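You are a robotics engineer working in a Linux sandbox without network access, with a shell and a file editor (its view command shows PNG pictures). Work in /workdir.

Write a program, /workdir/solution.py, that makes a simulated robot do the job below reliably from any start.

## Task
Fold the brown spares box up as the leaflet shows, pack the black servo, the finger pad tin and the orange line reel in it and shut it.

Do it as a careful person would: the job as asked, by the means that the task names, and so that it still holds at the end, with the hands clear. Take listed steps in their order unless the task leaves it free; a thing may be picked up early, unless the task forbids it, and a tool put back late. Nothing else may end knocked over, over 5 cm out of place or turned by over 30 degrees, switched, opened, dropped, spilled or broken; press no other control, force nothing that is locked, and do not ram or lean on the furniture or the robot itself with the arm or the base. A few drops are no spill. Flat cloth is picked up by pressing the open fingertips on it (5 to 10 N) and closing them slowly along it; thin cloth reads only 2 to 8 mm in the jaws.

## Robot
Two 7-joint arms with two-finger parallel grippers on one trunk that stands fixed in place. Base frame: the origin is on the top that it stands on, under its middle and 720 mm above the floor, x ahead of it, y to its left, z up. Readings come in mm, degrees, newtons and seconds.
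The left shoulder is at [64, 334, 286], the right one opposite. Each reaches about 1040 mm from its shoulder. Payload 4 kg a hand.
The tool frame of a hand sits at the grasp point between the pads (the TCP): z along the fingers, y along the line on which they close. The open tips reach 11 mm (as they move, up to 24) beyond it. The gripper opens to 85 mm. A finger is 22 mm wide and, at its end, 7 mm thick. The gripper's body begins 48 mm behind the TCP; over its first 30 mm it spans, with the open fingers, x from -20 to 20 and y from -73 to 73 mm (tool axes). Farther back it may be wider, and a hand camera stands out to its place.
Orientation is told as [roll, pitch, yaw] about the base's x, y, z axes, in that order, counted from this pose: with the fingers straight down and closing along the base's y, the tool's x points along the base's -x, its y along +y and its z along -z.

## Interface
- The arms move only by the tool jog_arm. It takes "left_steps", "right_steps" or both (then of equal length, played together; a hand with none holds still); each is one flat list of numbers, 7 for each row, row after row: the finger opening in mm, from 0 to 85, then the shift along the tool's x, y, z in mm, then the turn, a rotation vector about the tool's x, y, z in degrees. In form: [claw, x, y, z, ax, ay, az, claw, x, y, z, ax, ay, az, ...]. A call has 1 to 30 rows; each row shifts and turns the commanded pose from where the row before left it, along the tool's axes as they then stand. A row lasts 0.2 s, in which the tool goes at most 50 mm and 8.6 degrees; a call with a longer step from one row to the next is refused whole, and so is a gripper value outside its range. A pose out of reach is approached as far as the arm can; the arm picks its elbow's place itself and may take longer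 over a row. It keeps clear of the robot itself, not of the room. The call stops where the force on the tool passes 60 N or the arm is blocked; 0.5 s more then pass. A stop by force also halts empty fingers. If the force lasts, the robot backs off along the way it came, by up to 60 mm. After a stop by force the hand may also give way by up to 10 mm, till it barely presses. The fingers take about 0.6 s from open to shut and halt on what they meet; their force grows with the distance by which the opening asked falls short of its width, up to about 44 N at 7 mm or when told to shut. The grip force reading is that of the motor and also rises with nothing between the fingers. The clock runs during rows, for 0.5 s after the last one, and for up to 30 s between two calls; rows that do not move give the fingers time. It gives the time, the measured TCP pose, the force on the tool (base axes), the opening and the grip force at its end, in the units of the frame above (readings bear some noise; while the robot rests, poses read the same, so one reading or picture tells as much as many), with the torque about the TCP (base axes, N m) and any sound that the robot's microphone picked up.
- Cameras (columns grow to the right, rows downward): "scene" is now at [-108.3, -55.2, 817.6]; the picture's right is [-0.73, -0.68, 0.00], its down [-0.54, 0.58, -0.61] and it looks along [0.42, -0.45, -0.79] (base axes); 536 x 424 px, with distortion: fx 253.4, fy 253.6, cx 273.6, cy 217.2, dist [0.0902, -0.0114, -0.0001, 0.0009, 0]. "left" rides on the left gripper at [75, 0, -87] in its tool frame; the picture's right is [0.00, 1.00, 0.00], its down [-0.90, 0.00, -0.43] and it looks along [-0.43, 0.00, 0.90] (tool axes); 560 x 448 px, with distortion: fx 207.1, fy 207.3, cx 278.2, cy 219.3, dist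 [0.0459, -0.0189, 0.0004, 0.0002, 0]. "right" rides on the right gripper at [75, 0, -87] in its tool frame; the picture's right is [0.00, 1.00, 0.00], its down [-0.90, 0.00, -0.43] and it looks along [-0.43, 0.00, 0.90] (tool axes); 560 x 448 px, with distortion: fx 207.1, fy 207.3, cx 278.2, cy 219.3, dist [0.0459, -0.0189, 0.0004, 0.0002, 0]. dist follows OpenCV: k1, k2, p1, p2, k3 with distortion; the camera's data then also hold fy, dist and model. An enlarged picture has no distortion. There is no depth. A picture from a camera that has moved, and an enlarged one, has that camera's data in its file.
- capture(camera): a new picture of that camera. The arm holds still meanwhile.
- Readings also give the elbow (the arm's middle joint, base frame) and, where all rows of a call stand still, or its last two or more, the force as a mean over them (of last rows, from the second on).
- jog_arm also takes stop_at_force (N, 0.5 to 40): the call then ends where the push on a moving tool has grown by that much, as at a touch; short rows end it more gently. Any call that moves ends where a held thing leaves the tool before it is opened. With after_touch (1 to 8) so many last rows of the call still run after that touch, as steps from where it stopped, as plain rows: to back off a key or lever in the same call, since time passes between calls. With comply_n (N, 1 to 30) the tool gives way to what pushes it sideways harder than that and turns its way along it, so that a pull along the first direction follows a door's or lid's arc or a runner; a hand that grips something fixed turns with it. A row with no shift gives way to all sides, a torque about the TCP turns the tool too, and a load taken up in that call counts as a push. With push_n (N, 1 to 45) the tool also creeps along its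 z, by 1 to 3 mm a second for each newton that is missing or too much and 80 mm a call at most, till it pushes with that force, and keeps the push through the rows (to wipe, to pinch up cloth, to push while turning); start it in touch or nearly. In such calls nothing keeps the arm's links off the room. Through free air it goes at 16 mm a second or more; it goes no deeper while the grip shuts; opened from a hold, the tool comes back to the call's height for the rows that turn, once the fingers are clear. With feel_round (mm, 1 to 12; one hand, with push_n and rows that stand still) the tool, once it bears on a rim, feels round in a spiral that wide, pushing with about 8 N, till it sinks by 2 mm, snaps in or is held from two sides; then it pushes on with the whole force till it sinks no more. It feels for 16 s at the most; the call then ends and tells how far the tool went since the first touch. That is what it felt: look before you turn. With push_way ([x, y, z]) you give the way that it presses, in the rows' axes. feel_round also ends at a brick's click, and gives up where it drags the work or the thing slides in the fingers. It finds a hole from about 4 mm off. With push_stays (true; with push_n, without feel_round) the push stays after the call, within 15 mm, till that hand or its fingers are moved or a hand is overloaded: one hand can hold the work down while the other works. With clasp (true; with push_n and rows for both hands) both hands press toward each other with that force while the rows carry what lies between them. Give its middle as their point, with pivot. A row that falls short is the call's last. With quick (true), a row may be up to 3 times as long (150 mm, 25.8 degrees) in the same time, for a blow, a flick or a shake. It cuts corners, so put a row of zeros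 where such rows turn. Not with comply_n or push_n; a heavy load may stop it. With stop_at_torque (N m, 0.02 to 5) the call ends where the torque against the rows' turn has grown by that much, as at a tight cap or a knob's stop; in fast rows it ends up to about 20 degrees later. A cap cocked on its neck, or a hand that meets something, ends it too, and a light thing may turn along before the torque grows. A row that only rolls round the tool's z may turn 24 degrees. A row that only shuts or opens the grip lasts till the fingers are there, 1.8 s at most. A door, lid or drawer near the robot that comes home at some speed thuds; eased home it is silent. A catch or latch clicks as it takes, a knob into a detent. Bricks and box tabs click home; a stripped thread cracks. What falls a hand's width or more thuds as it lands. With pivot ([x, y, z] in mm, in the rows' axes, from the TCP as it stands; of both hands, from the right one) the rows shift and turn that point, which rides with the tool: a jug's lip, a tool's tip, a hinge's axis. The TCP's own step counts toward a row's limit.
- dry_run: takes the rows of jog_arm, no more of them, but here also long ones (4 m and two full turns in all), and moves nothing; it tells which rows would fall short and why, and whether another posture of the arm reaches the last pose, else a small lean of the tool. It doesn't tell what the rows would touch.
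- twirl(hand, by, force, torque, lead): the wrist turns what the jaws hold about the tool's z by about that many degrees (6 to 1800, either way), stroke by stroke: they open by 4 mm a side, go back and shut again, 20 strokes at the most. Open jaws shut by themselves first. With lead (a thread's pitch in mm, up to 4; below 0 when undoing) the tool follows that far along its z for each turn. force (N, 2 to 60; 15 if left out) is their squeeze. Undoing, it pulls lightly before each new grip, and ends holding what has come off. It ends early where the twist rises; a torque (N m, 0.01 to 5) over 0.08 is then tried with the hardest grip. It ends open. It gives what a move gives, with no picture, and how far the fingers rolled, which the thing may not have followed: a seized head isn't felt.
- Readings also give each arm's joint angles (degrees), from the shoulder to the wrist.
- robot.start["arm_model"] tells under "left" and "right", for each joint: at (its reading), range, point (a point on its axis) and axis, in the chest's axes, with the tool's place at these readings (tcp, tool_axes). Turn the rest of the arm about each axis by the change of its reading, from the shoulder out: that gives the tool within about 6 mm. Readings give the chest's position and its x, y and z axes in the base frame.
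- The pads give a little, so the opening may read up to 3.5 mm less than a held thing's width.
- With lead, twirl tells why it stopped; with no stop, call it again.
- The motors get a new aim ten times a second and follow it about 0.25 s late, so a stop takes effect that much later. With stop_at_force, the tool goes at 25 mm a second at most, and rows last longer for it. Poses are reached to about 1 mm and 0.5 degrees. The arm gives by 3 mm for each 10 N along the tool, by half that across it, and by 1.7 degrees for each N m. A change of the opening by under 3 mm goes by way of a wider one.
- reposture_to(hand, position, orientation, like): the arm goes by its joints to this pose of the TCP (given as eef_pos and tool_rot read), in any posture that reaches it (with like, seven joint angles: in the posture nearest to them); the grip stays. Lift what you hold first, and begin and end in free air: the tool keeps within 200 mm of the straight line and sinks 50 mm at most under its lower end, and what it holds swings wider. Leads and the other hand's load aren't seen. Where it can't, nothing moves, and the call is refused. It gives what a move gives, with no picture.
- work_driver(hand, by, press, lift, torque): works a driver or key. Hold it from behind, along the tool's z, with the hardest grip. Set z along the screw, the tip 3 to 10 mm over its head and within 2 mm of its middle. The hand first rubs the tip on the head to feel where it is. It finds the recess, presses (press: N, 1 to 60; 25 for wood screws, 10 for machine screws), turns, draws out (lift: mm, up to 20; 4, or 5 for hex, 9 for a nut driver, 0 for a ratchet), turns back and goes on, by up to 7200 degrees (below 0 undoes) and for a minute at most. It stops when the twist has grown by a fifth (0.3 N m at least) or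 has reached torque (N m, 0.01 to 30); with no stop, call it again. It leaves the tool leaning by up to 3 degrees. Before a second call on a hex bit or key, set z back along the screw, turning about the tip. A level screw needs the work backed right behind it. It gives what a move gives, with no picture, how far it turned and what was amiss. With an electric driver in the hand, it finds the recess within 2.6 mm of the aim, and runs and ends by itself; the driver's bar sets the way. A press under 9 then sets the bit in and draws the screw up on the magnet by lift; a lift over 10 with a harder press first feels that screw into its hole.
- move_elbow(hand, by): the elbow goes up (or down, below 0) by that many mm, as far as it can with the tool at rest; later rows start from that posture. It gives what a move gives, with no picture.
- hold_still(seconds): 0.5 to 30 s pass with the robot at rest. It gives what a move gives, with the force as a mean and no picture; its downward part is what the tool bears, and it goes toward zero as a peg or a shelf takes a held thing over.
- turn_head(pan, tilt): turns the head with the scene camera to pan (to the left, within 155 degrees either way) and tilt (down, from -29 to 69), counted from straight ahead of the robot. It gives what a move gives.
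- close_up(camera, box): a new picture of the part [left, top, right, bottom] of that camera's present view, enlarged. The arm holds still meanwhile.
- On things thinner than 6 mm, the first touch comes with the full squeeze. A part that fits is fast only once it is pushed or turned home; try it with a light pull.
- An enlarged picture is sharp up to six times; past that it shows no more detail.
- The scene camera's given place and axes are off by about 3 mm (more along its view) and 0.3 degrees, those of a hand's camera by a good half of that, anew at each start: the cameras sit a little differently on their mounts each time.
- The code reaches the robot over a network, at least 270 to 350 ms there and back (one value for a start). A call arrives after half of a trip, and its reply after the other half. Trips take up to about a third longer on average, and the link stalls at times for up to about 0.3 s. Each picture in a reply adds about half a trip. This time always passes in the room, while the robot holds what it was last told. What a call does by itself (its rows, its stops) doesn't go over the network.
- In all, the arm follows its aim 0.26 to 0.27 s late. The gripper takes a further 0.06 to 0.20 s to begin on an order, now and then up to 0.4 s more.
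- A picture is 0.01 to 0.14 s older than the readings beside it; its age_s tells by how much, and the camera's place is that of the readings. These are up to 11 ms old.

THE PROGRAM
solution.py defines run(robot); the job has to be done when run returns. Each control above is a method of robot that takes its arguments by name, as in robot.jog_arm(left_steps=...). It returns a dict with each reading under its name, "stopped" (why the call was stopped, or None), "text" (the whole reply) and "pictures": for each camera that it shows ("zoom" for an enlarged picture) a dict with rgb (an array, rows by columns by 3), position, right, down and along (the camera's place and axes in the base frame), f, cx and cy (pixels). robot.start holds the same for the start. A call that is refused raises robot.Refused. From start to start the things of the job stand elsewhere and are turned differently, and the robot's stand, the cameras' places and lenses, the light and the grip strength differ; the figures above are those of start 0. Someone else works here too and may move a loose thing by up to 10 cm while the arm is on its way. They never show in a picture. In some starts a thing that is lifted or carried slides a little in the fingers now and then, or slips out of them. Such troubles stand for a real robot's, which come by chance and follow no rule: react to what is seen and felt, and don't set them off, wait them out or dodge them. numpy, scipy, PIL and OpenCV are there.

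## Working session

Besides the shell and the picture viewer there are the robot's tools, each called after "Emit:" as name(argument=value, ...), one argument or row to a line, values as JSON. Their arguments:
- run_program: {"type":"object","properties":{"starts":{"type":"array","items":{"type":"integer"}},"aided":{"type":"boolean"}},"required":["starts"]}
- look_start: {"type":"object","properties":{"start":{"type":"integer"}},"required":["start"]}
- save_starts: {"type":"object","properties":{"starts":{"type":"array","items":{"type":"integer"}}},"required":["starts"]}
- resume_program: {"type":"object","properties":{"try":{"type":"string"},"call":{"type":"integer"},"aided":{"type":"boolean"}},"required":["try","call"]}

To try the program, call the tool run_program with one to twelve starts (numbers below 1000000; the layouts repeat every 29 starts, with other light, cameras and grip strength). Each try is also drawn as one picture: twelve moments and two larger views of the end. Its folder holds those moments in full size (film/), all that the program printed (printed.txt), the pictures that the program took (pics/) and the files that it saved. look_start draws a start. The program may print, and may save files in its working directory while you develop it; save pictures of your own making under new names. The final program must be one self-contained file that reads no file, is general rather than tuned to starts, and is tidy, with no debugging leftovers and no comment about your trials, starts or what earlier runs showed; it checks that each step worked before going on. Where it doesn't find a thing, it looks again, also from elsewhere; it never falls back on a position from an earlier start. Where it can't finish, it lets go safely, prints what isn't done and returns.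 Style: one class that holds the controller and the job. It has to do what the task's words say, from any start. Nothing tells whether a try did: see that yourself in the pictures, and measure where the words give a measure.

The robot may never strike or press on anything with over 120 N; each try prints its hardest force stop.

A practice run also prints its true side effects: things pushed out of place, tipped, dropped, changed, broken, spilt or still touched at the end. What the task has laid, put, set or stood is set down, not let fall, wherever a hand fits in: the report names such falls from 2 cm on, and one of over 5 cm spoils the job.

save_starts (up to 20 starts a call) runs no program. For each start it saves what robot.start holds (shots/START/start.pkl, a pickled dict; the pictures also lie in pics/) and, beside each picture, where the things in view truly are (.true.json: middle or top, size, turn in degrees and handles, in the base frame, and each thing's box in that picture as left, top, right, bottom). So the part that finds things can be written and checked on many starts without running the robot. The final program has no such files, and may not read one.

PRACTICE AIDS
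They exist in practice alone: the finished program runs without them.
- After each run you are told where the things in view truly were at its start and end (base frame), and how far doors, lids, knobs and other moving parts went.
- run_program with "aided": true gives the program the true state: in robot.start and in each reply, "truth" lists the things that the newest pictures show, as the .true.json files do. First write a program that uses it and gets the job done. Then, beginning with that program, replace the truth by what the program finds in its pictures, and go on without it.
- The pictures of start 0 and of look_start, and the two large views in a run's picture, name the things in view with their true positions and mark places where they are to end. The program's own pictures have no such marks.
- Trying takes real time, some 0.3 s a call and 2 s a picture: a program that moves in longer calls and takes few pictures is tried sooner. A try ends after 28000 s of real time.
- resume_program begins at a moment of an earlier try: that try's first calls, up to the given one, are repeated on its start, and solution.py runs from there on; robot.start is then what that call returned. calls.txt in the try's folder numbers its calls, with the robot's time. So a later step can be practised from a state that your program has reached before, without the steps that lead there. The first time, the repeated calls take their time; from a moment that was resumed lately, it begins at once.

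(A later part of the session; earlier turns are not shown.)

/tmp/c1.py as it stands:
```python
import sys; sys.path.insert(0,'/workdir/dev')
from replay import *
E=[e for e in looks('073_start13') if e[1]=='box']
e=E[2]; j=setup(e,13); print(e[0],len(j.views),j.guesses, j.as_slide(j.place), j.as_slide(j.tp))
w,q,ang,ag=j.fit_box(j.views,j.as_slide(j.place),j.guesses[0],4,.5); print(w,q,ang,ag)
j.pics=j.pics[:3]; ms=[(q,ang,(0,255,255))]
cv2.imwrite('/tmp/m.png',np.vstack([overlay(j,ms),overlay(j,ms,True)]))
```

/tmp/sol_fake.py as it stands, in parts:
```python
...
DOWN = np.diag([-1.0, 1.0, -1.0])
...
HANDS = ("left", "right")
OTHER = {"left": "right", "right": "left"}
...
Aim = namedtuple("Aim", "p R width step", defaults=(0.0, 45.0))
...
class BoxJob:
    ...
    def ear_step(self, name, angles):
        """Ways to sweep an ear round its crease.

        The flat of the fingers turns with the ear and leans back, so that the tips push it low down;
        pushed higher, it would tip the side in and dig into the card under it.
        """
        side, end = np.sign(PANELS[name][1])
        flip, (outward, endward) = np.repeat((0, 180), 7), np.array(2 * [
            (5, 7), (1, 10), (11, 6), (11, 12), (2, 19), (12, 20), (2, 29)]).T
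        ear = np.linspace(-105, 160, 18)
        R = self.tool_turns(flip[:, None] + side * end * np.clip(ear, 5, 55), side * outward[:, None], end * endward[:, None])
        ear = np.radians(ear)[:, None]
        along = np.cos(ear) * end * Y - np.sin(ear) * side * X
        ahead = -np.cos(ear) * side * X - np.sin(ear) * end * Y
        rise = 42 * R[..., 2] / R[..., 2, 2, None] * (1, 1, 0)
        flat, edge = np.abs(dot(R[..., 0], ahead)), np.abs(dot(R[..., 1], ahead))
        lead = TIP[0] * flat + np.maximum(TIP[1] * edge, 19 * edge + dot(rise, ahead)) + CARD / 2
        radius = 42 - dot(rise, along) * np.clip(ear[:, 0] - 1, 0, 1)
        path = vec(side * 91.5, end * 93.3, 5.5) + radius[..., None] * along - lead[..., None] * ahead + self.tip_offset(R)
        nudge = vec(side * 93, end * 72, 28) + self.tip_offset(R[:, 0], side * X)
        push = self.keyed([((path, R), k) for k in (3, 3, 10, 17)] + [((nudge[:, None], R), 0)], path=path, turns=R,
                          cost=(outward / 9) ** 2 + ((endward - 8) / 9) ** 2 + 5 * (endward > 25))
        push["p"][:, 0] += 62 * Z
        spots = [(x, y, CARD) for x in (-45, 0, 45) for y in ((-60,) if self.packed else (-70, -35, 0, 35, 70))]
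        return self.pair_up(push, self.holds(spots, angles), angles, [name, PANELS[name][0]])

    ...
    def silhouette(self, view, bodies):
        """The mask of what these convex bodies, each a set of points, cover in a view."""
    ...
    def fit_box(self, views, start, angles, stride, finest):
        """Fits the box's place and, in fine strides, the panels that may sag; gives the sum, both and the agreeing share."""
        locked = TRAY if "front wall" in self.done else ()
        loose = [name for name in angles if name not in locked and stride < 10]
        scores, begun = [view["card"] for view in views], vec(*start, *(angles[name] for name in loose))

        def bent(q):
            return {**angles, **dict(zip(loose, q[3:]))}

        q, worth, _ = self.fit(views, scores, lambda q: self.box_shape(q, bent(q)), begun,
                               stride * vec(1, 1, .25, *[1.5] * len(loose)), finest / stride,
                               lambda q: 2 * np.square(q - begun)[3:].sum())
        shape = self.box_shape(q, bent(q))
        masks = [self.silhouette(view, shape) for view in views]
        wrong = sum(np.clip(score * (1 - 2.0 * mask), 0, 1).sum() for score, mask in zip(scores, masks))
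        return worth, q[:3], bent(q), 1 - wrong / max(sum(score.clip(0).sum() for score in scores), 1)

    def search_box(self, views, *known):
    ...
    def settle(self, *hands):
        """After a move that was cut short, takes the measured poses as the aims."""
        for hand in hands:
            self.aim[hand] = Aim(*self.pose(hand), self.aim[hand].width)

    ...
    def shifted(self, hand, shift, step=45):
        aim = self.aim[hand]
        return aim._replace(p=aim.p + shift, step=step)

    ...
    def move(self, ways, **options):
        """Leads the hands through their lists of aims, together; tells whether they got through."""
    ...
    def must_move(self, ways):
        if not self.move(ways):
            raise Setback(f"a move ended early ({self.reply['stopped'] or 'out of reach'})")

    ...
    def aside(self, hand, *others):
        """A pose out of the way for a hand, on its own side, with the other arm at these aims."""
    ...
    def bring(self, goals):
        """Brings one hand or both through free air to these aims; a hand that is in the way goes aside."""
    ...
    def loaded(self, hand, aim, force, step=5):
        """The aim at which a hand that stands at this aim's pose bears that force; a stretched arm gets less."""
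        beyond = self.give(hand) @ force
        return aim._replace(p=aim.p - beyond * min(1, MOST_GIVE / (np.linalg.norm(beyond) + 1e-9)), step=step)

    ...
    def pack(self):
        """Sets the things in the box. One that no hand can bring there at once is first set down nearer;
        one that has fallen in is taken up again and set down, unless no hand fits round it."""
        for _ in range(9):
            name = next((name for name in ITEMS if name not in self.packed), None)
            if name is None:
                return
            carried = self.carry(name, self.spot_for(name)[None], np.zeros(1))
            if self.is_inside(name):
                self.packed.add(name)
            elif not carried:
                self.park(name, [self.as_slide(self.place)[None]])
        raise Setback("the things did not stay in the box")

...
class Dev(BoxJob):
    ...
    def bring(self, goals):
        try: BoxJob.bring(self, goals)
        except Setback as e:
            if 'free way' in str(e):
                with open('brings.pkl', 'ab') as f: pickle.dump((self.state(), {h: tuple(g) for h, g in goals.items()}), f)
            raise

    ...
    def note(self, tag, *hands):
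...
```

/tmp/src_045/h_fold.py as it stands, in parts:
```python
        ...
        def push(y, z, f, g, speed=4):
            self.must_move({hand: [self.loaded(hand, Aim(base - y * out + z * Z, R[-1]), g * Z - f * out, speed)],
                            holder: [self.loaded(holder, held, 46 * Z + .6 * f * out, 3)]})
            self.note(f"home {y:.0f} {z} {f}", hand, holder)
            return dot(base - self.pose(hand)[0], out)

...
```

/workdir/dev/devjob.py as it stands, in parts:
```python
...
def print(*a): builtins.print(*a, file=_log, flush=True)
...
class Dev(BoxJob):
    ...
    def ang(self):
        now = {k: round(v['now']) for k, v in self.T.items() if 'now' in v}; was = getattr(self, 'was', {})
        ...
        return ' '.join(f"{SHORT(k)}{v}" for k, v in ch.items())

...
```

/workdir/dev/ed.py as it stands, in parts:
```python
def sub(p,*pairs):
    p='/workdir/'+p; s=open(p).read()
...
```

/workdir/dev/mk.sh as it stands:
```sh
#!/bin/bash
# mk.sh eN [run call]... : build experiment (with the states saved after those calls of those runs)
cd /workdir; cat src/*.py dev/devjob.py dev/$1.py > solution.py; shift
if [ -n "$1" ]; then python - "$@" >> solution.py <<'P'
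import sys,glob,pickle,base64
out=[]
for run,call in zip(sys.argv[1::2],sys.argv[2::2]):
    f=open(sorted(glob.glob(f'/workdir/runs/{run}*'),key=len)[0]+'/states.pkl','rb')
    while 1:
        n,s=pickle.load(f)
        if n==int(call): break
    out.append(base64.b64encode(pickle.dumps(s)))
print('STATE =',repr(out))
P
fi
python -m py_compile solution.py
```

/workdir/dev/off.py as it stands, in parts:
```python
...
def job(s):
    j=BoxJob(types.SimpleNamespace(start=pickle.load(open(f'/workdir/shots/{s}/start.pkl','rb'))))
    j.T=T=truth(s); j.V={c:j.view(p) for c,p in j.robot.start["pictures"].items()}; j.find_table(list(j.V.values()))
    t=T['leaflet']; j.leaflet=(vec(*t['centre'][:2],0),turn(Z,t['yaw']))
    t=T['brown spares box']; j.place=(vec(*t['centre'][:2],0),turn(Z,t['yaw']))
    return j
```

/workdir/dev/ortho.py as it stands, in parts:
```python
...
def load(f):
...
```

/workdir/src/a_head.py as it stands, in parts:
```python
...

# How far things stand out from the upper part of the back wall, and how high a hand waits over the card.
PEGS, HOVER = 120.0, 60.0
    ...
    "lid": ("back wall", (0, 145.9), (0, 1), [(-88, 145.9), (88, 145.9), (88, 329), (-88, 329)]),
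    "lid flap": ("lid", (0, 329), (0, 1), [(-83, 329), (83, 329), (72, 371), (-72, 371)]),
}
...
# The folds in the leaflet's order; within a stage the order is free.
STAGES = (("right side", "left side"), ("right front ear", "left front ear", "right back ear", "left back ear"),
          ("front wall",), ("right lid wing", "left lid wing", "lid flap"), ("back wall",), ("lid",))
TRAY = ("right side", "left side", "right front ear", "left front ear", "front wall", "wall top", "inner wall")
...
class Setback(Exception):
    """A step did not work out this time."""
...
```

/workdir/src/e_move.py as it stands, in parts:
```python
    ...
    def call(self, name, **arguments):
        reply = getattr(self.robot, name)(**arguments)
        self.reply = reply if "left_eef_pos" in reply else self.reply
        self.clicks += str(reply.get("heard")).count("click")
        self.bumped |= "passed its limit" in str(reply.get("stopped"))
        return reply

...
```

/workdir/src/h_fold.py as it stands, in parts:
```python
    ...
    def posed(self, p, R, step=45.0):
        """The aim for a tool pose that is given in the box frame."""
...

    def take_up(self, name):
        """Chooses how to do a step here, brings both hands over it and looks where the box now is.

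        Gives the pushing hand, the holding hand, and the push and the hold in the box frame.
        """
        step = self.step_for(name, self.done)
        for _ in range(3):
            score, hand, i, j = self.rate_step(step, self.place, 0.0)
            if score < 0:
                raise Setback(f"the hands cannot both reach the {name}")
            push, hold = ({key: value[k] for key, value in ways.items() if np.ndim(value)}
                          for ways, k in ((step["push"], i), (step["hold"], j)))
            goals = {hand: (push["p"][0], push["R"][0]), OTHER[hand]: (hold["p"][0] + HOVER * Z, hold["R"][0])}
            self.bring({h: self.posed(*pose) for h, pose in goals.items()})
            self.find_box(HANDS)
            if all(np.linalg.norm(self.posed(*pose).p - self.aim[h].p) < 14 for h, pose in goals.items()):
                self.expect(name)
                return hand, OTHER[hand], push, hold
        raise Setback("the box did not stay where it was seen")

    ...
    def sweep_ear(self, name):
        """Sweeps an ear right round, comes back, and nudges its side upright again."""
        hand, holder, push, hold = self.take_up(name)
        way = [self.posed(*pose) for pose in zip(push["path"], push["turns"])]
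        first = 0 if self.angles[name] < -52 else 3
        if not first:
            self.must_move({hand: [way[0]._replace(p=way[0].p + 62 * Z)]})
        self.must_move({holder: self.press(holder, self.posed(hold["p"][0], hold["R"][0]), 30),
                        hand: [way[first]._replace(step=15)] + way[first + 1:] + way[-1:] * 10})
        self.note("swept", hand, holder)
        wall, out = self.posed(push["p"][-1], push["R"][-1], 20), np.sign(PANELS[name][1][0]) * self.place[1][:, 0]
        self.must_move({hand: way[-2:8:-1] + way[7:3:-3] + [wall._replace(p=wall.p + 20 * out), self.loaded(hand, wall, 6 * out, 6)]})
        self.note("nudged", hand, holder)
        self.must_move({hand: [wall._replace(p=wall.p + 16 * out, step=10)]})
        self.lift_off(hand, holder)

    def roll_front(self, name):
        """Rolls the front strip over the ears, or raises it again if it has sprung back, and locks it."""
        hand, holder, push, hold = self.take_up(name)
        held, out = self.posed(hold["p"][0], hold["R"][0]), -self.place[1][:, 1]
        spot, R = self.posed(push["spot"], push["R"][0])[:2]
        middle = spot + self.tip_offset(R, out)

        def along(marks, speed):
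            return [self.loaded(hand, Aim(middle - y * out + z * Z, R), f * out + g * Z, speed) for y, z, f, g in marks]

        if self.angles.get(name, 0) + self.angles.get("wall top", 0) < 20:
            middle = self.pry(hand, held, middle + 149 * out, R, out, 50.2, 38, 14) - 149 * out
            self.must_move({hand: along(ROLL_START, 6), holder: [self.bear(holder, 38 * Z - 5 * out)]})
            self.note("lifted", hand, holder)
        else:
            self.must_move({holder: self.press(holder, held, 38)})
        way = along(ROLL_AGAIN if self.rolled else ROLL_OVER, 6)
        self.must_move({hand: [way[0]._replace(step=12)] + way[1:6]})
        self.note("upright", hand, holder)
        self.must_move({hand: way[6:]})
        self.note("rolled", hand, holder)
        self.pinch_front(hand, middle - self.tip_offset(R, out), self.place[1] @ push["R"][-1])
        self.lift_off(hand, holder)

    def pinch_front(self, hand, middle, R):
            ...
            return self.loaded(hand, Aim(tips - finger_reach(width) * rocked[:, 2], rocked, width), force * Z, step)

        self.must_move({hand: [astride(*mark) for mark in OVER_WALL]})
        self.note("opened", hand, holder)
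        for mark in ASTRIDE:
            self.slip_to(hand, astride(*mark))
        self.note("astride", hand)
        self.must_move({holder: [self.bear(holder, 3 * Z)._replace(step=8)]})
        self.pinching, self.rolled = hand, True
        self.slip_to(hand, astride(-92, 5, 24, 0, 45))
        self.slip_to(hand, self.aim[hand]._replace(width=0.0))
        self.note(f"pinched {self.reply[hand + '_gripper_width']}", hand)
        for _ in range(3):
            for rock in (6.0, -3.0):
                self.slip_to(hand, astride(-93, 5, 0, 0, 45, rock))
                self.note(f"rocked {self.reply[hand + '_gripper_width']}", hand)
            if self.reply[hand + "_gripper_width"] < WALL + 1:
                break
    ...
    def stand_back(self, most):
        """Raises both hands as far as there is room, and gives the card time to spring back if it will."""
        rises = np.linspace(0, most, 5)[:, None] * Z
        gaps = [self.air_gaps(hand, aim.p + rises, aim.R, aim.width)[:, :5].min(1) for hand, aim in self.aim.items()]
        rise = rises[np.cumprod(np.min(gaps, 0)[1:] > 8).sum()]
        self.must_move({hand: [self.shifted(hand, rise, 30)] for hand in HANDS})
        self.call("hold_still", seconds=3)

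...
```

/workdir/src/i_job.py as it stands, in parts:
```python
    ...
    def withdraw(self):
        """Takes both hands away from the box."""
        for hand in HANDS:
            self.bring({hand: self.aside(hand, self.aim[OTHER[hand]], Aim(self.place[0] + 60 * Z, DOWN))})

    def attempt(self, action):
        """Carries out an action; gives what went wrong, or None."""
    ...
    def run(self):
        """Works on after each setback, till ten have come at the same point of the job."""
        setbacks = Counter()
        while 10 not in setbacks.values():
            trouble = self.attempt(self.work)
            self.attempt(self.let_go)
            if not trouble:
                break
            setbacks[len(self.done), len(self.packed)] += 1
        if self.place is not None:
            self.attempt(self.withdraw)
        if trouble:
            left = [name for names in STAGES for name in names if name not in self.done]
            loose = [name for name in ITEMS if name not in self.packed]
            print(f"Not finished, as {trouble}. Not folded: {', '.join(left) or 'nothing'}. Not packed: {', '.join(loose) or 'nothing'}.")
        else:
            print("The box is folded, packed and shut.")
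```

View /tmp/m.png

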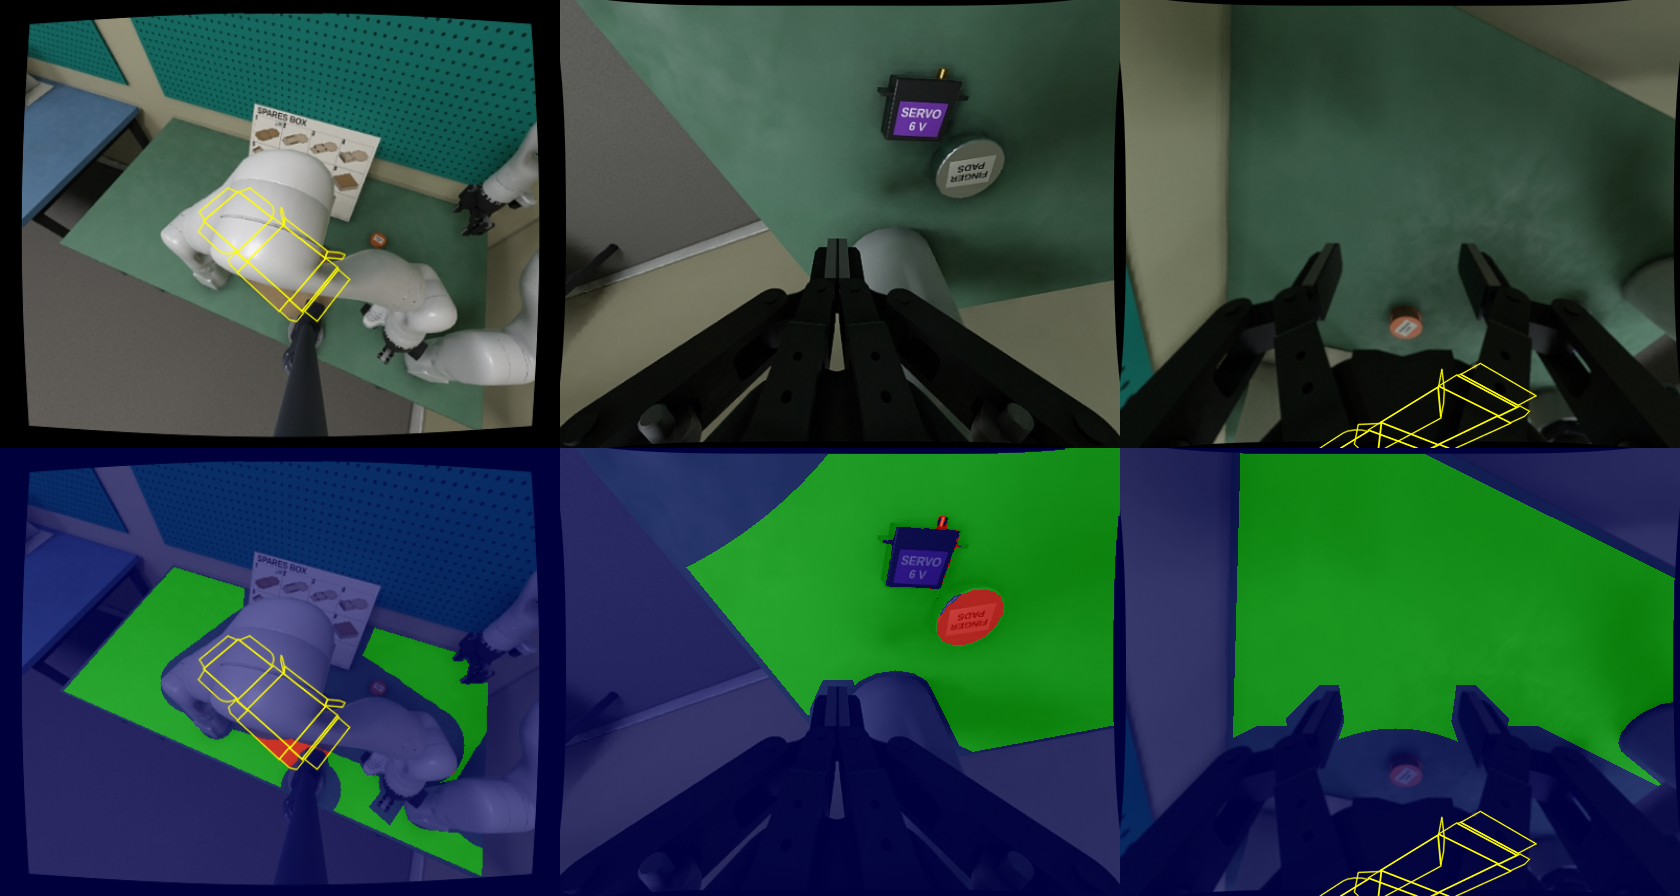

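```bash
cd /workdir; cat > /tmp/p3.py <<'EOF'
import sys; sys.path.insert(0,'dev')
from ed import sub
sub('src/c_plan.py',
'''        flip, (outward, endward) = np.repeat((0, 180), 7), np.array(2 * [
            (5, 7), (1, 10), (11, 6), (11, 12), (2, 19), (12, 20), (2, 29)]).T
''','''        flip, (outward, endward) = np.repeat((0, 180), 6), np.array(2 * [(5, 7), (1, 10), (11, 6), (11, 12), (2, 19), (12, 20)]).T
''',
'''for k in (3, 3, 10, 17)] + [((nudge[:, None], R), 0)], path=path, turns=R,
                          cost=(outward / 9) ** 2 + ((endward - 8) / 9) ** 2 + 5 * (endward > 25))
        push["p"][:, 0] += 62 * Z
''','''for k in (3, 14, 3, 10, 17)] + [((nudge[:, None], R), 0)], path=path, turns=R,
                          cost=(outward / 9) ** 2 + ((endward - 8) / 9) ** 2)
        push["p"][:, :2] += 62 * Z
''')
sub('src/h_fold.py',
'''        """Sweeps an ear right round, comes back, and nudges its side upright again."""''',
'''        """Sweeps an ear right round, eases it back, leaves it upward, and nudges its side upright again."""''',
'''        self.must_move({hand: way[-2:8:-1] + way[7:3:-3] + [wall._replace(p=wall.p + 20 * out), self.loaded(hand, wall, 6 * out, 6)]})
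''','''        over = [self.posed(push["p"][1], push["R"][1], 16), *(wall._replace(p=wall.p + 24 * out + z * Z) for z in (40, 0))]
        self.must_move({hand: way[-2:13:-1] + over + [self.loaded(hand, wall, 6 * out, 6)]})
''',
'''        self.note("rolled", hand, holder)
''','''        self.note("rolled", hand, holder)
        self.rolled = True
''',
'''        self.pinching, self.rolled = hand, True
''','''        self.pinching = hand
''',
'''        self.must_move({hand: [self.shifted(hand, rise, 30)] for hand in HANDS})
''','''        self.move({hand: [self.shifted(hand, rise, 30)] for hand in HANDS})
''')
sub('src/e_move.py','''        for _ in range(3):
            if self.move({hand: [aim]})''','''        for _ in range(9):
            if self.move({hand: [aim]})''')
sub('src/d_see.py',
'''        masks = [self.silhouette(view, shape) for view in views]
        wrong = sum(np.clip(score * (1 - 2.0 * mask), 0, 1).sum() for score, mask in zip(scores, masks))
        return worth, q[:3], bent(q), 1 - wrong / max(sum(score.clip(0).sum() for score in scores), 1)
''','''        wrong = card = 0
        for view, score in zip(views, scores):
            mask, patches = self.silhouette(view, shape), cv2.connectedComponents(np.uint8(score > 0))[1]
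            score = score * np.isin(patches, np.unique(patches * mask))
            wrong, card = wrong + np.clip(score * (1 - 2.0 * mask), 0, 1).sum(), card + score.clip(0).sum()
        return worth, q[:3], bent(q), 1 - wrong / max(card, 1)
''',
'''        """Fits the box's place and, in fine strides, the panels that may sag; gives the sum, both and the agreeing share."""
''','''        """Fits the box's place and, in fine strides, the panels that may sag; gives the sum, both and the agreeing share.

        Patches of the card's colour that lie apart from the box do not count against it.
        """
''')
sub('src/i_job.py',
'''            setbacks[len(self.done), len(self.packed)] += 1
''','''            point = len(self.done), len(self.packed)
            setbacks[point] += 1
            if setbacks[point] > 2:
                self.attempt(self.withdraw)
''',
'''        for hand in HANDS:
            self.bring({hand: self.aside(hand, self.aim[OTHER[hand]], Aim(self.place[0] + 60 * Z, DOWN))})
''','''        for hand in HANDS if self.place else ():
            self.bring({hand: self.aside(hand, self.aim[OTHER[hand]], Aim(self.place[0] + 60 * Z, DOWN))})
''',
'''        if self.place is not None:
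            self.attempt(self.withdraw)
''','''        self.attempt(self.withdraw)
''')
EOF
python /tmp/p3.py; python /tmp/c1.py; grep -l ", 29\]\|, -29\]" /tmp/fake*/log.txt | tr '\n' ' '; for i in $(seq 0 28); do cp /tmp/fake$i/log.txt /tmp/oldfake/log$i.txt; done; bash dev/mk.sh e21; cp solution.py /tmp/sol_fake.py; rm -f /tmp/fake*/plan.pkl; time timeout 570 bash /tmp/allfake.sh "[25,20,0,1,2,3,4,5,6,7,8,9,10,11]" "[12,13,14,15,16,17,18,19,21,22,23,24,26,27,28]" | grep -v "'lid'\] setbacks 0$"
```

```text
38 4 [{'right side': 85, 'right front ear': -37, 'right back ear': -37}] [220.  216.5 -18.6] [220.7 218.4 -19. ]
1463.9178419597592 [221.  221.5 -19.4] {'right side': np.float64(85.0), 'right front ear': np.float64(-37.0), 'right back ear': np.float64(-37.0)} 0.9989278416044175
/tmp/fake1/log.txt /tmp/fake10/log.txt /tmp/fake11/log.txt /tmp/fake16/log.txt /tmp/fake23/log.txt /tmp/fake25/log.txt 
real	8m48.430s
user	14m43.628s
sys	0m14.082s
```

```bash
cd /workdir; cat /tmp/f1.txt /tmp/f2.txt | wc -l; for i in $(seq 0 28); do echo -n "$i: $(grep -c SLIDE /tmp/oldfake/log$i.txt)/$(grep -c SLIDE /tmp/fake$i/log.txt) min $(grep STEP /tmp/oldfake/log$i.txt | awk '{print $5}' | sort -n | head -1)/$(grep STEP /tmp/fake$i/log.txt | awk '{print $5}' | sort -n | head -1) cpu $(grep -o 'PLAN.*' /tmp/fake$i/log.txt | grep -o 'cpu.*' | cut -c5-); "; done; echo; grep -E "PLAN|STEP" /tmp/fake25/log.txt | cut -c1-200; grep -h -E "STEP [LR][FB]E" /tmp/fake*/log.txt | awk '{print $4}' | sort | uniq -c >/dev/null;  grep -h -E "STEP [LR][FB]E" /tmp/fake*/log.txt | sed -E 's/.* (\[-?[0-9]+, -?[0-9]+\]) hold.*/\1/' | tr -d '-' | sort | uniq -c
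```

```text
29
0: 3/3 min 13/13 cpu 17; 1: 2/2 min 10/10 cpu 18; 2: 3/3 min 10/10 cpu 23; 3: 5/5 min 12/12 cpu 29; 4: 2/2 min 12/12 cpu 16; 5: 3/3 min 7/7 cpu 27; 6: 3/3 min 11/11 cpu 16; 7: 2/2 min 10/10 cpu 16; 8: 2/2 min 9/11 cpu 17; 9: 4/4 min 9/9 cpu 25; 10: 2/2 min 12/12 cpu 15; 11: 3/3 min 8/12 cpu 17; 12: 3/3 min 10/11 cpu 17; 13: 3/2 min 13/8 cpu 19; 14: 2/2 min 11/11 cpu 15; 15: 3/3 min 10/10 cpu 17; 16: 4/4 min 8/8 cpu 23; 17: 3/3 min 10/9 cpu 21; 18: 2/2 min 13/13 cpu 18; 19: 3/3 min 9/9 cpu 25; 20: 2/2 min 9/8 cpu 16; 21: 3/3 min 10/10 cpu 23; 22: 3/3 min 14/14 cpu 26; 23: 3/4 min 11/11 cpu 26; 24: 3/3 min 10/9 cpu 18; 25: 6/6 min 5/5 cpu 196; 26: 3/3 min 13/13 cpu 17; 27: 3/3 min 12/12 cpu 19; 28: 3/3 min 13/13 cpu 17; 
1 PLAN [55, -89, -1]RS [261, 182, -22]LS,RBE [314, 210, -43]LFE [290, 194, -85]LBE [279, 152, -36]RFE,FW,RLW,LLW,LF,BW [71, 142, -105]lid cpu 196
26 56 STEP RS 25 left at [164.  30.] 0 [1, 0] hold [-83.  30.] -132 [-25, 0]
41 103 STEP LS 22 right at [-164.   25.] 180 [-1, -12] hold [55. 36.] -2 [16, 15]
47 124 STEP RBE 32 left at [146.  98.] 4 [11, 12] hold [-47. -32.] 90 [-4, 7]
63 170 STEP LFE 20 right at [-143.  -96.] 5 [-5, -7] hold [ 6. 78.] 44 [14, 20]
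80 222 STEP LBE 29 left at [-146.   94.] 176 [-2, 19] hold [ 47. -35.] -135 [5, -1]
95 264 STEP RFE 6 right at [144. -98.] 176 [11, -6] hold [ 6. 78.] 44 [14, 20]
103 293 STEP FW 6 right at [  10. -222.] -90 [-12, -1] hold [15. 68.] -180 [-1, 7]
126 354 STEP RLW 17 right at [152. 240.] 0 [1, -24] hold [-53. 271.] -180 [-1, 7]
133 375 STEP LLW 5 left at [-152.  273.] -180 [-1, 12] hold [ 41. 249.] 1 [21, -3]
143 406 STEP LF 31 left at [ 22. 394.] 90 [0, 1] hold [ 18. 159.] -135 [-11, -14]
187 516 STEP BW 30 left at [ 81. 293.] 89 [-9, 4] hold [ -5. -57.] 89 [-13, 7]
213 580 STEP lid 21 right at [ -4. 365.] 89 [-10, 10] hold [   5. -121.] -94 [11, -34]
     50 [1, 10]
     18 [11, 12]
     24 [11, 6]
      2 [12, 20]
     12 [2, 19]
     10 [5, 7]
```

```bash
cd /workdir; python - <<'EOF'
import pickle
S=[20,0,10,11,16,23,4,6,7,8,19,27]
side=['pried','upright','over','push']; ear=['swept','nudged']; fw=['pried','lifted','upright','rolled','opened','astride','pinched','let go','rolled','astride','opened','lifted']
lid=['behind','raise','raise2','clamp','tuck 20','tuck 0','lower','felt','raise','clamp','raise2','tuck 0']
F={}
for k,s in enumerate(S):
    st=pickle.load(open(f'shots/{s}/start.pkl','rb'))
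    f={['right side','left side'][k%2]:side[k//2%4] if k<8 else None, ['right front ear','left back ear','left front ear','right back ear'][k%4]:'swept' if k%3==0 else None,'front wall':fw[k],
       ['right lid wing','lid flap','left lid wing'][k%3]:side[k//3%3] if k<9 else None,'back wall':'raised' if k%4==1 else None,'lid':lid[k]}
    F[tuple(round(x) for x in st['left_eef_pos'])]={a:b for a,b in f.items() if b}
open('dev/e31.py','w').write(f'''MOST_FAILS = 14
FAULTS = {F!r}


class Faulty(Dev):
    def fold(self, name):
        self.now, self.seen = name, []
        try: Dev.fold(self, name)
        finally: self.now = None

    def note(self, tag, *hands):
        Dev.note(self, tag, *hands)
        now = getattr(self, 'now', None); want = self.faults.get(now)
        if want:
            tag += '2' * (tag in self.seen); self.seen.append(tag)
            if tag.startswith(want):
                del self.faults[now]; self.settle(*HANDS); raise Setback('INJECTED ' + now + ' ' + want)


def run(robot):
    j = Faulty(robot)
    j.faults = dict(FAULTS[min(FAULTS, key=lambda k: np.linalg.norm(np.subtract(k, robot.start['left_eef_pos'])))]); print(j.faults)
    try:
        j.run()
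    except Exception:
        print(traceback.format_exc())
    print('END', j.reply['time'], 'cpu', round(time.process_time() - j.cpu), j.done[-1:], j.ang())
    builtins.print('end', j.reply['time'], j.done[-1:], 'setbacks', getattr(j, 'fails', 0))
''')
print(len(F)); [print(s,v) for s,v in zip(S,F.values())]
EOF
bash dev/mk.sh e31
```

```text
12
20 {'right side': 'pried', 'right front ear': 'swept', 'front wall': 'pried', 'right lid wing': 'pried', 'lid': 'behind'}
0 {'left side': 'pried', 'front wall': 'lifted', 'lid flap': 'pried', 'back wall': 'raised', 'lid': 'raise'}
10 {'right side': 'upright', 'front wall': 'upright', 'left lid wing': 'pried', 'lid': 'raise2'}
11 {'left side': 'upright', 'right back ear': 'swept', 'front wall': 'rolled', 'right lid wing': 'upright', 'lid': 'clamp'}
16 {'right side': 'over', 'front wall': 'opened', 'lid flap': 'upright', 'lid': 'tuck 20'}
23 {'left side': 'over', 'front wall': 'astride', 'left lid wing': 'upright', 'back wall': 'raised', 'lid': 'tuck 0'}
4 {'right side': 'push', 'left front ear': 'swept', 'front wall': 'pinched', 'right lid wing': 'over', 'lid': 'lower'}
6 {'left side': 'push', 'front wall': 'let go', 'lid flap': 'over', 'lid': 'felt'}
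7 {'front wall': 'rolled', 'left lid wing': 'over', 'lid': 'raise'}
8 {'left back ear': 'swept', 'front wall': 'astride', 'back wall': 'raised', 'lid': 'clamp'}
19 {'front wall': 'opened', 'lid': 'raise2'}
27 {'front wall': 'lifted', 'lid': 'tuck 0'}
```

Emit:
run_program(
  starts=[20,0,10,11,16,23,4,6,7,8,19,27],
  aided=true,
)

```text
start 20: the program ran to its end; ended at 1347 s after 508 calls; force stops 0; side effects: none; picture: runs/074_start20/film.png
truly, at the start (base frame, mm): brown spares box middle [208.0, 111.0, 2.0], turned 14.0 degrees; black servo middle [9.0, -190.0, 10.0], turned 54.0 degrees; brown spares box inside top [207.0, 113.0, 3.0], turned 14.0 degrees; finger pad tin middle [311.0, -127.0, 10.0], turned 126.0 degrees; orange line reel middle [405.0, -179.0, 10.0], turned -166.0 degrees; leaflet middle [525.0, 105.0, 133.0], turned -92.0 degrees; brown spares box right side middle [320.0, 139.0, 2.0], turned to 0.0 degrees (shut 90.0, open 0.0); brown spares box right front ear middle [349.0, 20.0, 2.0], turned to -0.0 degrees (shut 90.0, open 0.0); brown spares box right back ear middle [291.0, 256.0, 2.0], turned to 0.0 degrees (shut 90.0, open 0.0); brown spares box front wall middle [236.0, -6.0, 2.0], turned to -0.0 degrees (shut 90.0, open 0.0); brown spares box back wall middle [179.0, 229.0, 2.0], turned to -0.0 degrees (shut 90.0, open 0.0); brown spares box wall top middle [243.0, -33.0, 2.0], turned to -0.0 degrees (shut 90.0, open 0.0); brown spares box right lid wing middle [253.0, 370.0, 2.0], turned to 0.0 degrees (shut 90.0, open 0.0); brown spares box inner wall middle [250.0, -60.0, 2.0], turned to 0.0 degrees (shut 90.0, open 0.0); brown spares box lid middle [151.0, 342.0, 2.0], turned to 0.0 degrees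 (shut 90.0, open 0.0)
truly, at the end (base frame, mm): brown spares box middle [330.0, -325.0, 2.0], turned 29.0 degrees; black servo middle [250.0, 199.0, 10.0], turned 0.0 degrees; brown spares box inside top [329.0, -323.0, 3.0], turned 29.0 degrees; finger pad tin middle [157.0, -489.0, 10.0], turned 125.0 degrees; orange line reel middle [339.0, 352.0, 10.0], turned 124.0 degrees; brown spares box inner wall middle [400.0, -454.0, 41.0], turned to 70.0 degrees (shut 90.0, open 0.0); brown spares box wall top middle [401.0, -454.0, 15.0], turned to 12.9 degrees (shut 90.0, open 0.0); brown spares box front wall middle [388.0, -431.0, 8.0], turned to 14.3 degrees (shut 90.0, open 0.0); brown spares box left front ear middle [316.0, -440.0, 31.0], turned to 87.1 degrees (shut 90.0, open 0.0); brown spares box right front ear middle [430.0, -376.0, 28.0], turned to 91.1 degrees (shut 90.0, open 0.0); leaflet middle [556.0, 125.0, 133.0], turned -85.0 degrees; brown spares box right side middle [411.0, -280.0, 26.0], turned to 87.0 degrees (shut 90.0, open 0.0); brown spares box left side middle [245.0, -371.0, 26.0], turned to 78.8 degrees (shut 90.0, open 0.0); brown spares box right back ear middle [341.0, -209.0, 27.0], turned to 83.4 degrees (shut 90.0, open 0.0); brown spares box left back ear middle [223.0, -273.0, 31.0], turned to 82.8 degrees (shut 90.0, open 0.0); brown spares box back wall middle [272.0, -219.0, 6.0], turned to 9.6 degrees (shut 90.0, open 0.0)
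truly, parts that move: brown spares box right side turns from 90 (shut) to 0 (open) degrees: 0 at the start, 0 to 156.7 on the way, 87 at the end; brown spares box right front ear turns from 90 (shut) to 0 (open) degrees: -0 at the start, -55.2 to 156.4 on the way, 91.1 at the end; brown spares box right back ear turns from 90 (shut) to 0 (open) degrees: 0 at the start, -64.7 to 151.2 on the way, 83.4 at the end; brown spares box front wall turns from 90 (shut) to 0 (open) degrees: -0 at the start, -0.1 to 90.6 on the way, 14.3 at the end; brown spares box back wall turns from 90 (shut) to 0 (open) degrees: -0 at the start, -0.2 to 34.1 on the way, 9.6 at the end; brown spares box wall top turns from 90 (shut) to 0 (open) degrees: -0 at the start, -0.4 to 58 on the way, 12.9 at the end; brown spares box right lid wing turns from 90 (shut) to 0 (open) degrees: 0 at the start, 0 to 1 on the way, 0.9 at the end; brown spares box inner wall turns from 90 (shut) to 0 (open) degrees: 0 at the start, 0 to 138.3 on the way, 70 at the end
end 1346.6 ['left back ear'] setbacks 14.4

start 0: the program ran to its end; ended at 975 s after 390 calls; force stops 1, the hardest at 60 N; side effects: none; picture: runs/074_start0/film.png
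truly, at the start (base frame, mm): brown spares box middle [274.0, -395.0, 2.0], turned 76.0 degrees; black servo middle [477.0, -571.0, 10.0], turned -32.0 degrees; brown spares box inside top [272.0, -394.0, 3.0], turned 76.0 degrees; finger pad tin middle [426.0, -644.0, 10.0], turned 170.0 degrees; orange line reel middle [608.0, -422.0, 10.0], turned 155.0 degrees; leaflet middle [529.0, -107.0, 133.0], turned -44.0 degrees; brown spares box left side middle [247.0, -507.0, 2.0], turned to 0.0 degrees (shut 90.0, open 0.0); brown spares box left front ear middle [366.0, -536.0, 2.0], turned to -0.0 degrees (shut 90.0, open 0.0); brown spares box right side middle [301.0, -282.0, 2.0], turned to 0.0 degrees (shut 90.0, open 0.0); brown spares box left back ear middle [130.0, -479.0, 2.0], turned to 0.0 degrees (shut 90.0, open 0.0); brown spares box right front ear middle [420.0, -311.0, 2.0], turned to -0.0 degrees (shut 90.0, open 0.0); brown spares box right back ear middle [184.0, -253.0, 2.0], turned to 0.0 degrees (shut 90.0, open 0.0)
truly, at the end (base frame, mm): brown spares box middle [371.0, -363.0, 2.0], turned 49.0 degrees; black servo middle [337.0, -326.0, 13.0], turned -31.0 degrees; brown spares box inside top [370.0, -362.0, 3.0], turned 49.0 degrees; finger pad tin middle [354.0, -394.0, 13.0], turned 48.0 degrees; orange line reel middle [400.0, -342.0, 13.0], turned 64.0 degrees; brown spares box lid flap middle [116.0, -143.0, 51.0], turned to 49.9 degrees (shut 90.0, open 0.0); brown spares box right lid wing middle [248.0, -144.0, 42.0], turned to 94.0 degrees (shut 90.0, open 0.0); brown spares box lid middle [193.0, -209.0, 23.0], turned to -3.8 degrees (shut 90.0, open 0.0); brown spares box left lid wing middle [137.0, -272.0, 42.0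], turned to 98.4 degrees (shut 90.0, open 0.0); brown spares box left side middle [311.0, -433.0, 26.0], turned to 89.0 degrees (shut 90.0, open 0.0); brown spares box right back ear middle [341.0, -253.0, 26.0], turned to 86.5 degrees (shut 90.0, open 0.0); brown spares box back wall middle [280.0, -284.0, 6.0], turned to 11.1 degrees (shut 90.0, open 0.0); brown spares box wall top middle [442.0, -424.0, 51.0], turned to 86.5 degrees (shut 90.0, open 0.0); brown spares box inner wall middle [439.0, -422.0, 27.0], turned to 92.6 degrees (shut 90.0, open 0.0); leaflet middle [529.0, -107.0, 133.0], turned -44.0 degrees; brown spares box left back ear middle [255.0, -349.0, 26.0], turned to 82.1 degrees (shut 90.0, open 0.0)
truly, parts that move: brown spares box left side turns from 90 (shut) to 0 (open) degrees: 0 at the start, 0 to 160.9 on the way, 89 at the end; brown spares box left front ear turns from 90 (shut) to 0 (open) degrees: -0 at the start, -77.4 to 145.6 on the way, 89.6 at the end; brown spares box right side turns from 90 (shut) to 0 (open) degrees: 0 at the start, 0 to 160.5 on the way, 89.7 at the end; brown spares box left back ear turns from 90 (shut) to 0 (open) degrees: 0 at the start, -77.4 to 145.9 on the way, 82.1 at the end; brown spares box right front ear turns from 90 (shut) to 0 (open) degrees: -0 at the start, -75.8 to 155.3 on the way, 89.6 at the end; brown spares box right back ear turns from 90 (shut) to 0 (open) degrees: 0 at the start, -75.8 to 153.1 on the way, 86.5 at the end; brown spares box wall top turns from 90 (shut) to 0 (open) degrees: -0 at the start, -0 to 97.1 on the way, 86.5 at the end; brown spares box inner wall turns from 90 (shut) to 0 (open) degrees: 0 at the start, 0 to 109.8 on the way, 92.6 at the end
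end 974.5 ['lid flap'] setbacks 14

start 10: the program ran to its end; ended at 956 s after 351 calls; force stops 0; side effects: none; picture: runs/074_start10/film.png
truly, at the start (base frame, mm): brown spares box middle [298.0, -388.0, 2.0], turned 56.0 degrees; black servo middle [426.0, -625.0, 10.0], turned -110.0 degrees; brown spares box inside top [297.0, -387.0, 3.0], turned 56.0 degrees; finger pad tin middle [485.0, -560.0, 10.0], turned 134.0 degrees; orange line reel middle [632.0, -613.0, 10.0], turned 91.0 degrees; leaflet middle [479.0, -60.0, 133.0], turned -50.0 degrees; brown spares box right front ear middle [464.0, -359.0, 2.0], turned to -0.0 degrees (shut 90.0, open 0.0); brown spares box right side middle [362.0, -291.0, 2.0], turned to 0.0 degrees (shut 90.0, open 0.0); brown spares box wall top middle [422.0, -470.0, 2.0], turned to -0.0 degrees (shut 90.0, open 0.0); brown spares box front wall middle [399.0, -455.0, 2.0], turned to -0.0 degrees (shut 90.0, open 0.0); brown spares box inner wall middle [445.0, -485.0, 2.0], turned to 0.0 degrees (shut 90.0, open 0.0); brown spares box right back ear middle [262.0, -224.0, 2.0], turned to 0.0 degrees (shut 90.0, open 0.0); brown spares box left front ear middle [336.0, -552.0, 2.0], turned to -0.0 degrees (shut 90.0, open 0.0); brown spares box back wall middle [197.0, -320.0, 2.0], turned to -0.0 degrees (shut 90.0, open 0.0); brown spares box left side middle [234.0, -484.0, 2.0], turned to 0.0 degrees (shut 90.0, open 0.0); brown spares box right lid wing middle [156.0, -166.0, 2.0], turned to 0.0 degrees (shut 90.0, open 0.0)
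truly, at the end (base frame, mm): brown spares box wall top middle [478.0, -398.0, 51.0], turned to 86.5 degrees (shut 90.0, open 0.0); brown spares box left side middle [347.0, -388.0, 26.0], turned to 89.7 degrees (shut 90.0, open 0.0); brown spares box inner wall middle [475.0, -395.0, 27.0], turned to 92.6 degrees (shut 90.0, open 0.0); leaflet middle [479.0, -60.0, 133.0], turned -50.0 degrees; brown spares box back wall middle [352.0, -255.0, 26.0], turned to 88.0 degrees (shut 90.0, open 0.0); brown spares box lid middle [412.0, -323.0, 48.0], turned to 93.7 degrees (shut 90.0, open 0.0)
truly, parts that move: brown spares box right front ear turns from 90 (shut) to 0 (open) degrees: -0 at the start, -78.7 to 149.5 on the way, 89.6 at the end; brown spares box right side turns from 90 (shut) to 0 (open) degrees: 0 at the start, -0.1 to 161.2 on the way, 89.5 at the end; brown spares box wall top turns from 90 (shut) to 0 (open) degrees: -0 at the start, -0 to 96.5 on the way, 86.5 at the end; brown spares box front wall turns from 90 (shut) to 0 (open) degrees: -0 at the start, -0.1 to 90.8 on the way, 89.4 at the end; brown spares box inner wall turns from 90 (shut) to 0 (open) degrees: 0 at the start, 0 to 109.1 on the way, 92.6 at the end; brown spares box right back ear turns from 90 (shut) to 0 (open) degrees: 0 at the start, -78.7 to 142.6 on the way, 89.4 at the end; brown spares box left front ear turns from 90 (shut) to 0 (open) degrees: -0 at the start, -53.1 to 148.8 on the way, 89.6 at the end; brown spares box back wall turns from 90 (shut) to 0 (open) degrees: -0 at the start, -0.3 to 90.5 on the way, 88 at the end
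end 955.5 ['lid'] setbacks 7

start 11: the program ran to its end; ended at 1324 s after 516 calls; force stops 1, the hardest at 64 N; side effects: none; picture: runs/074_start11/film.png
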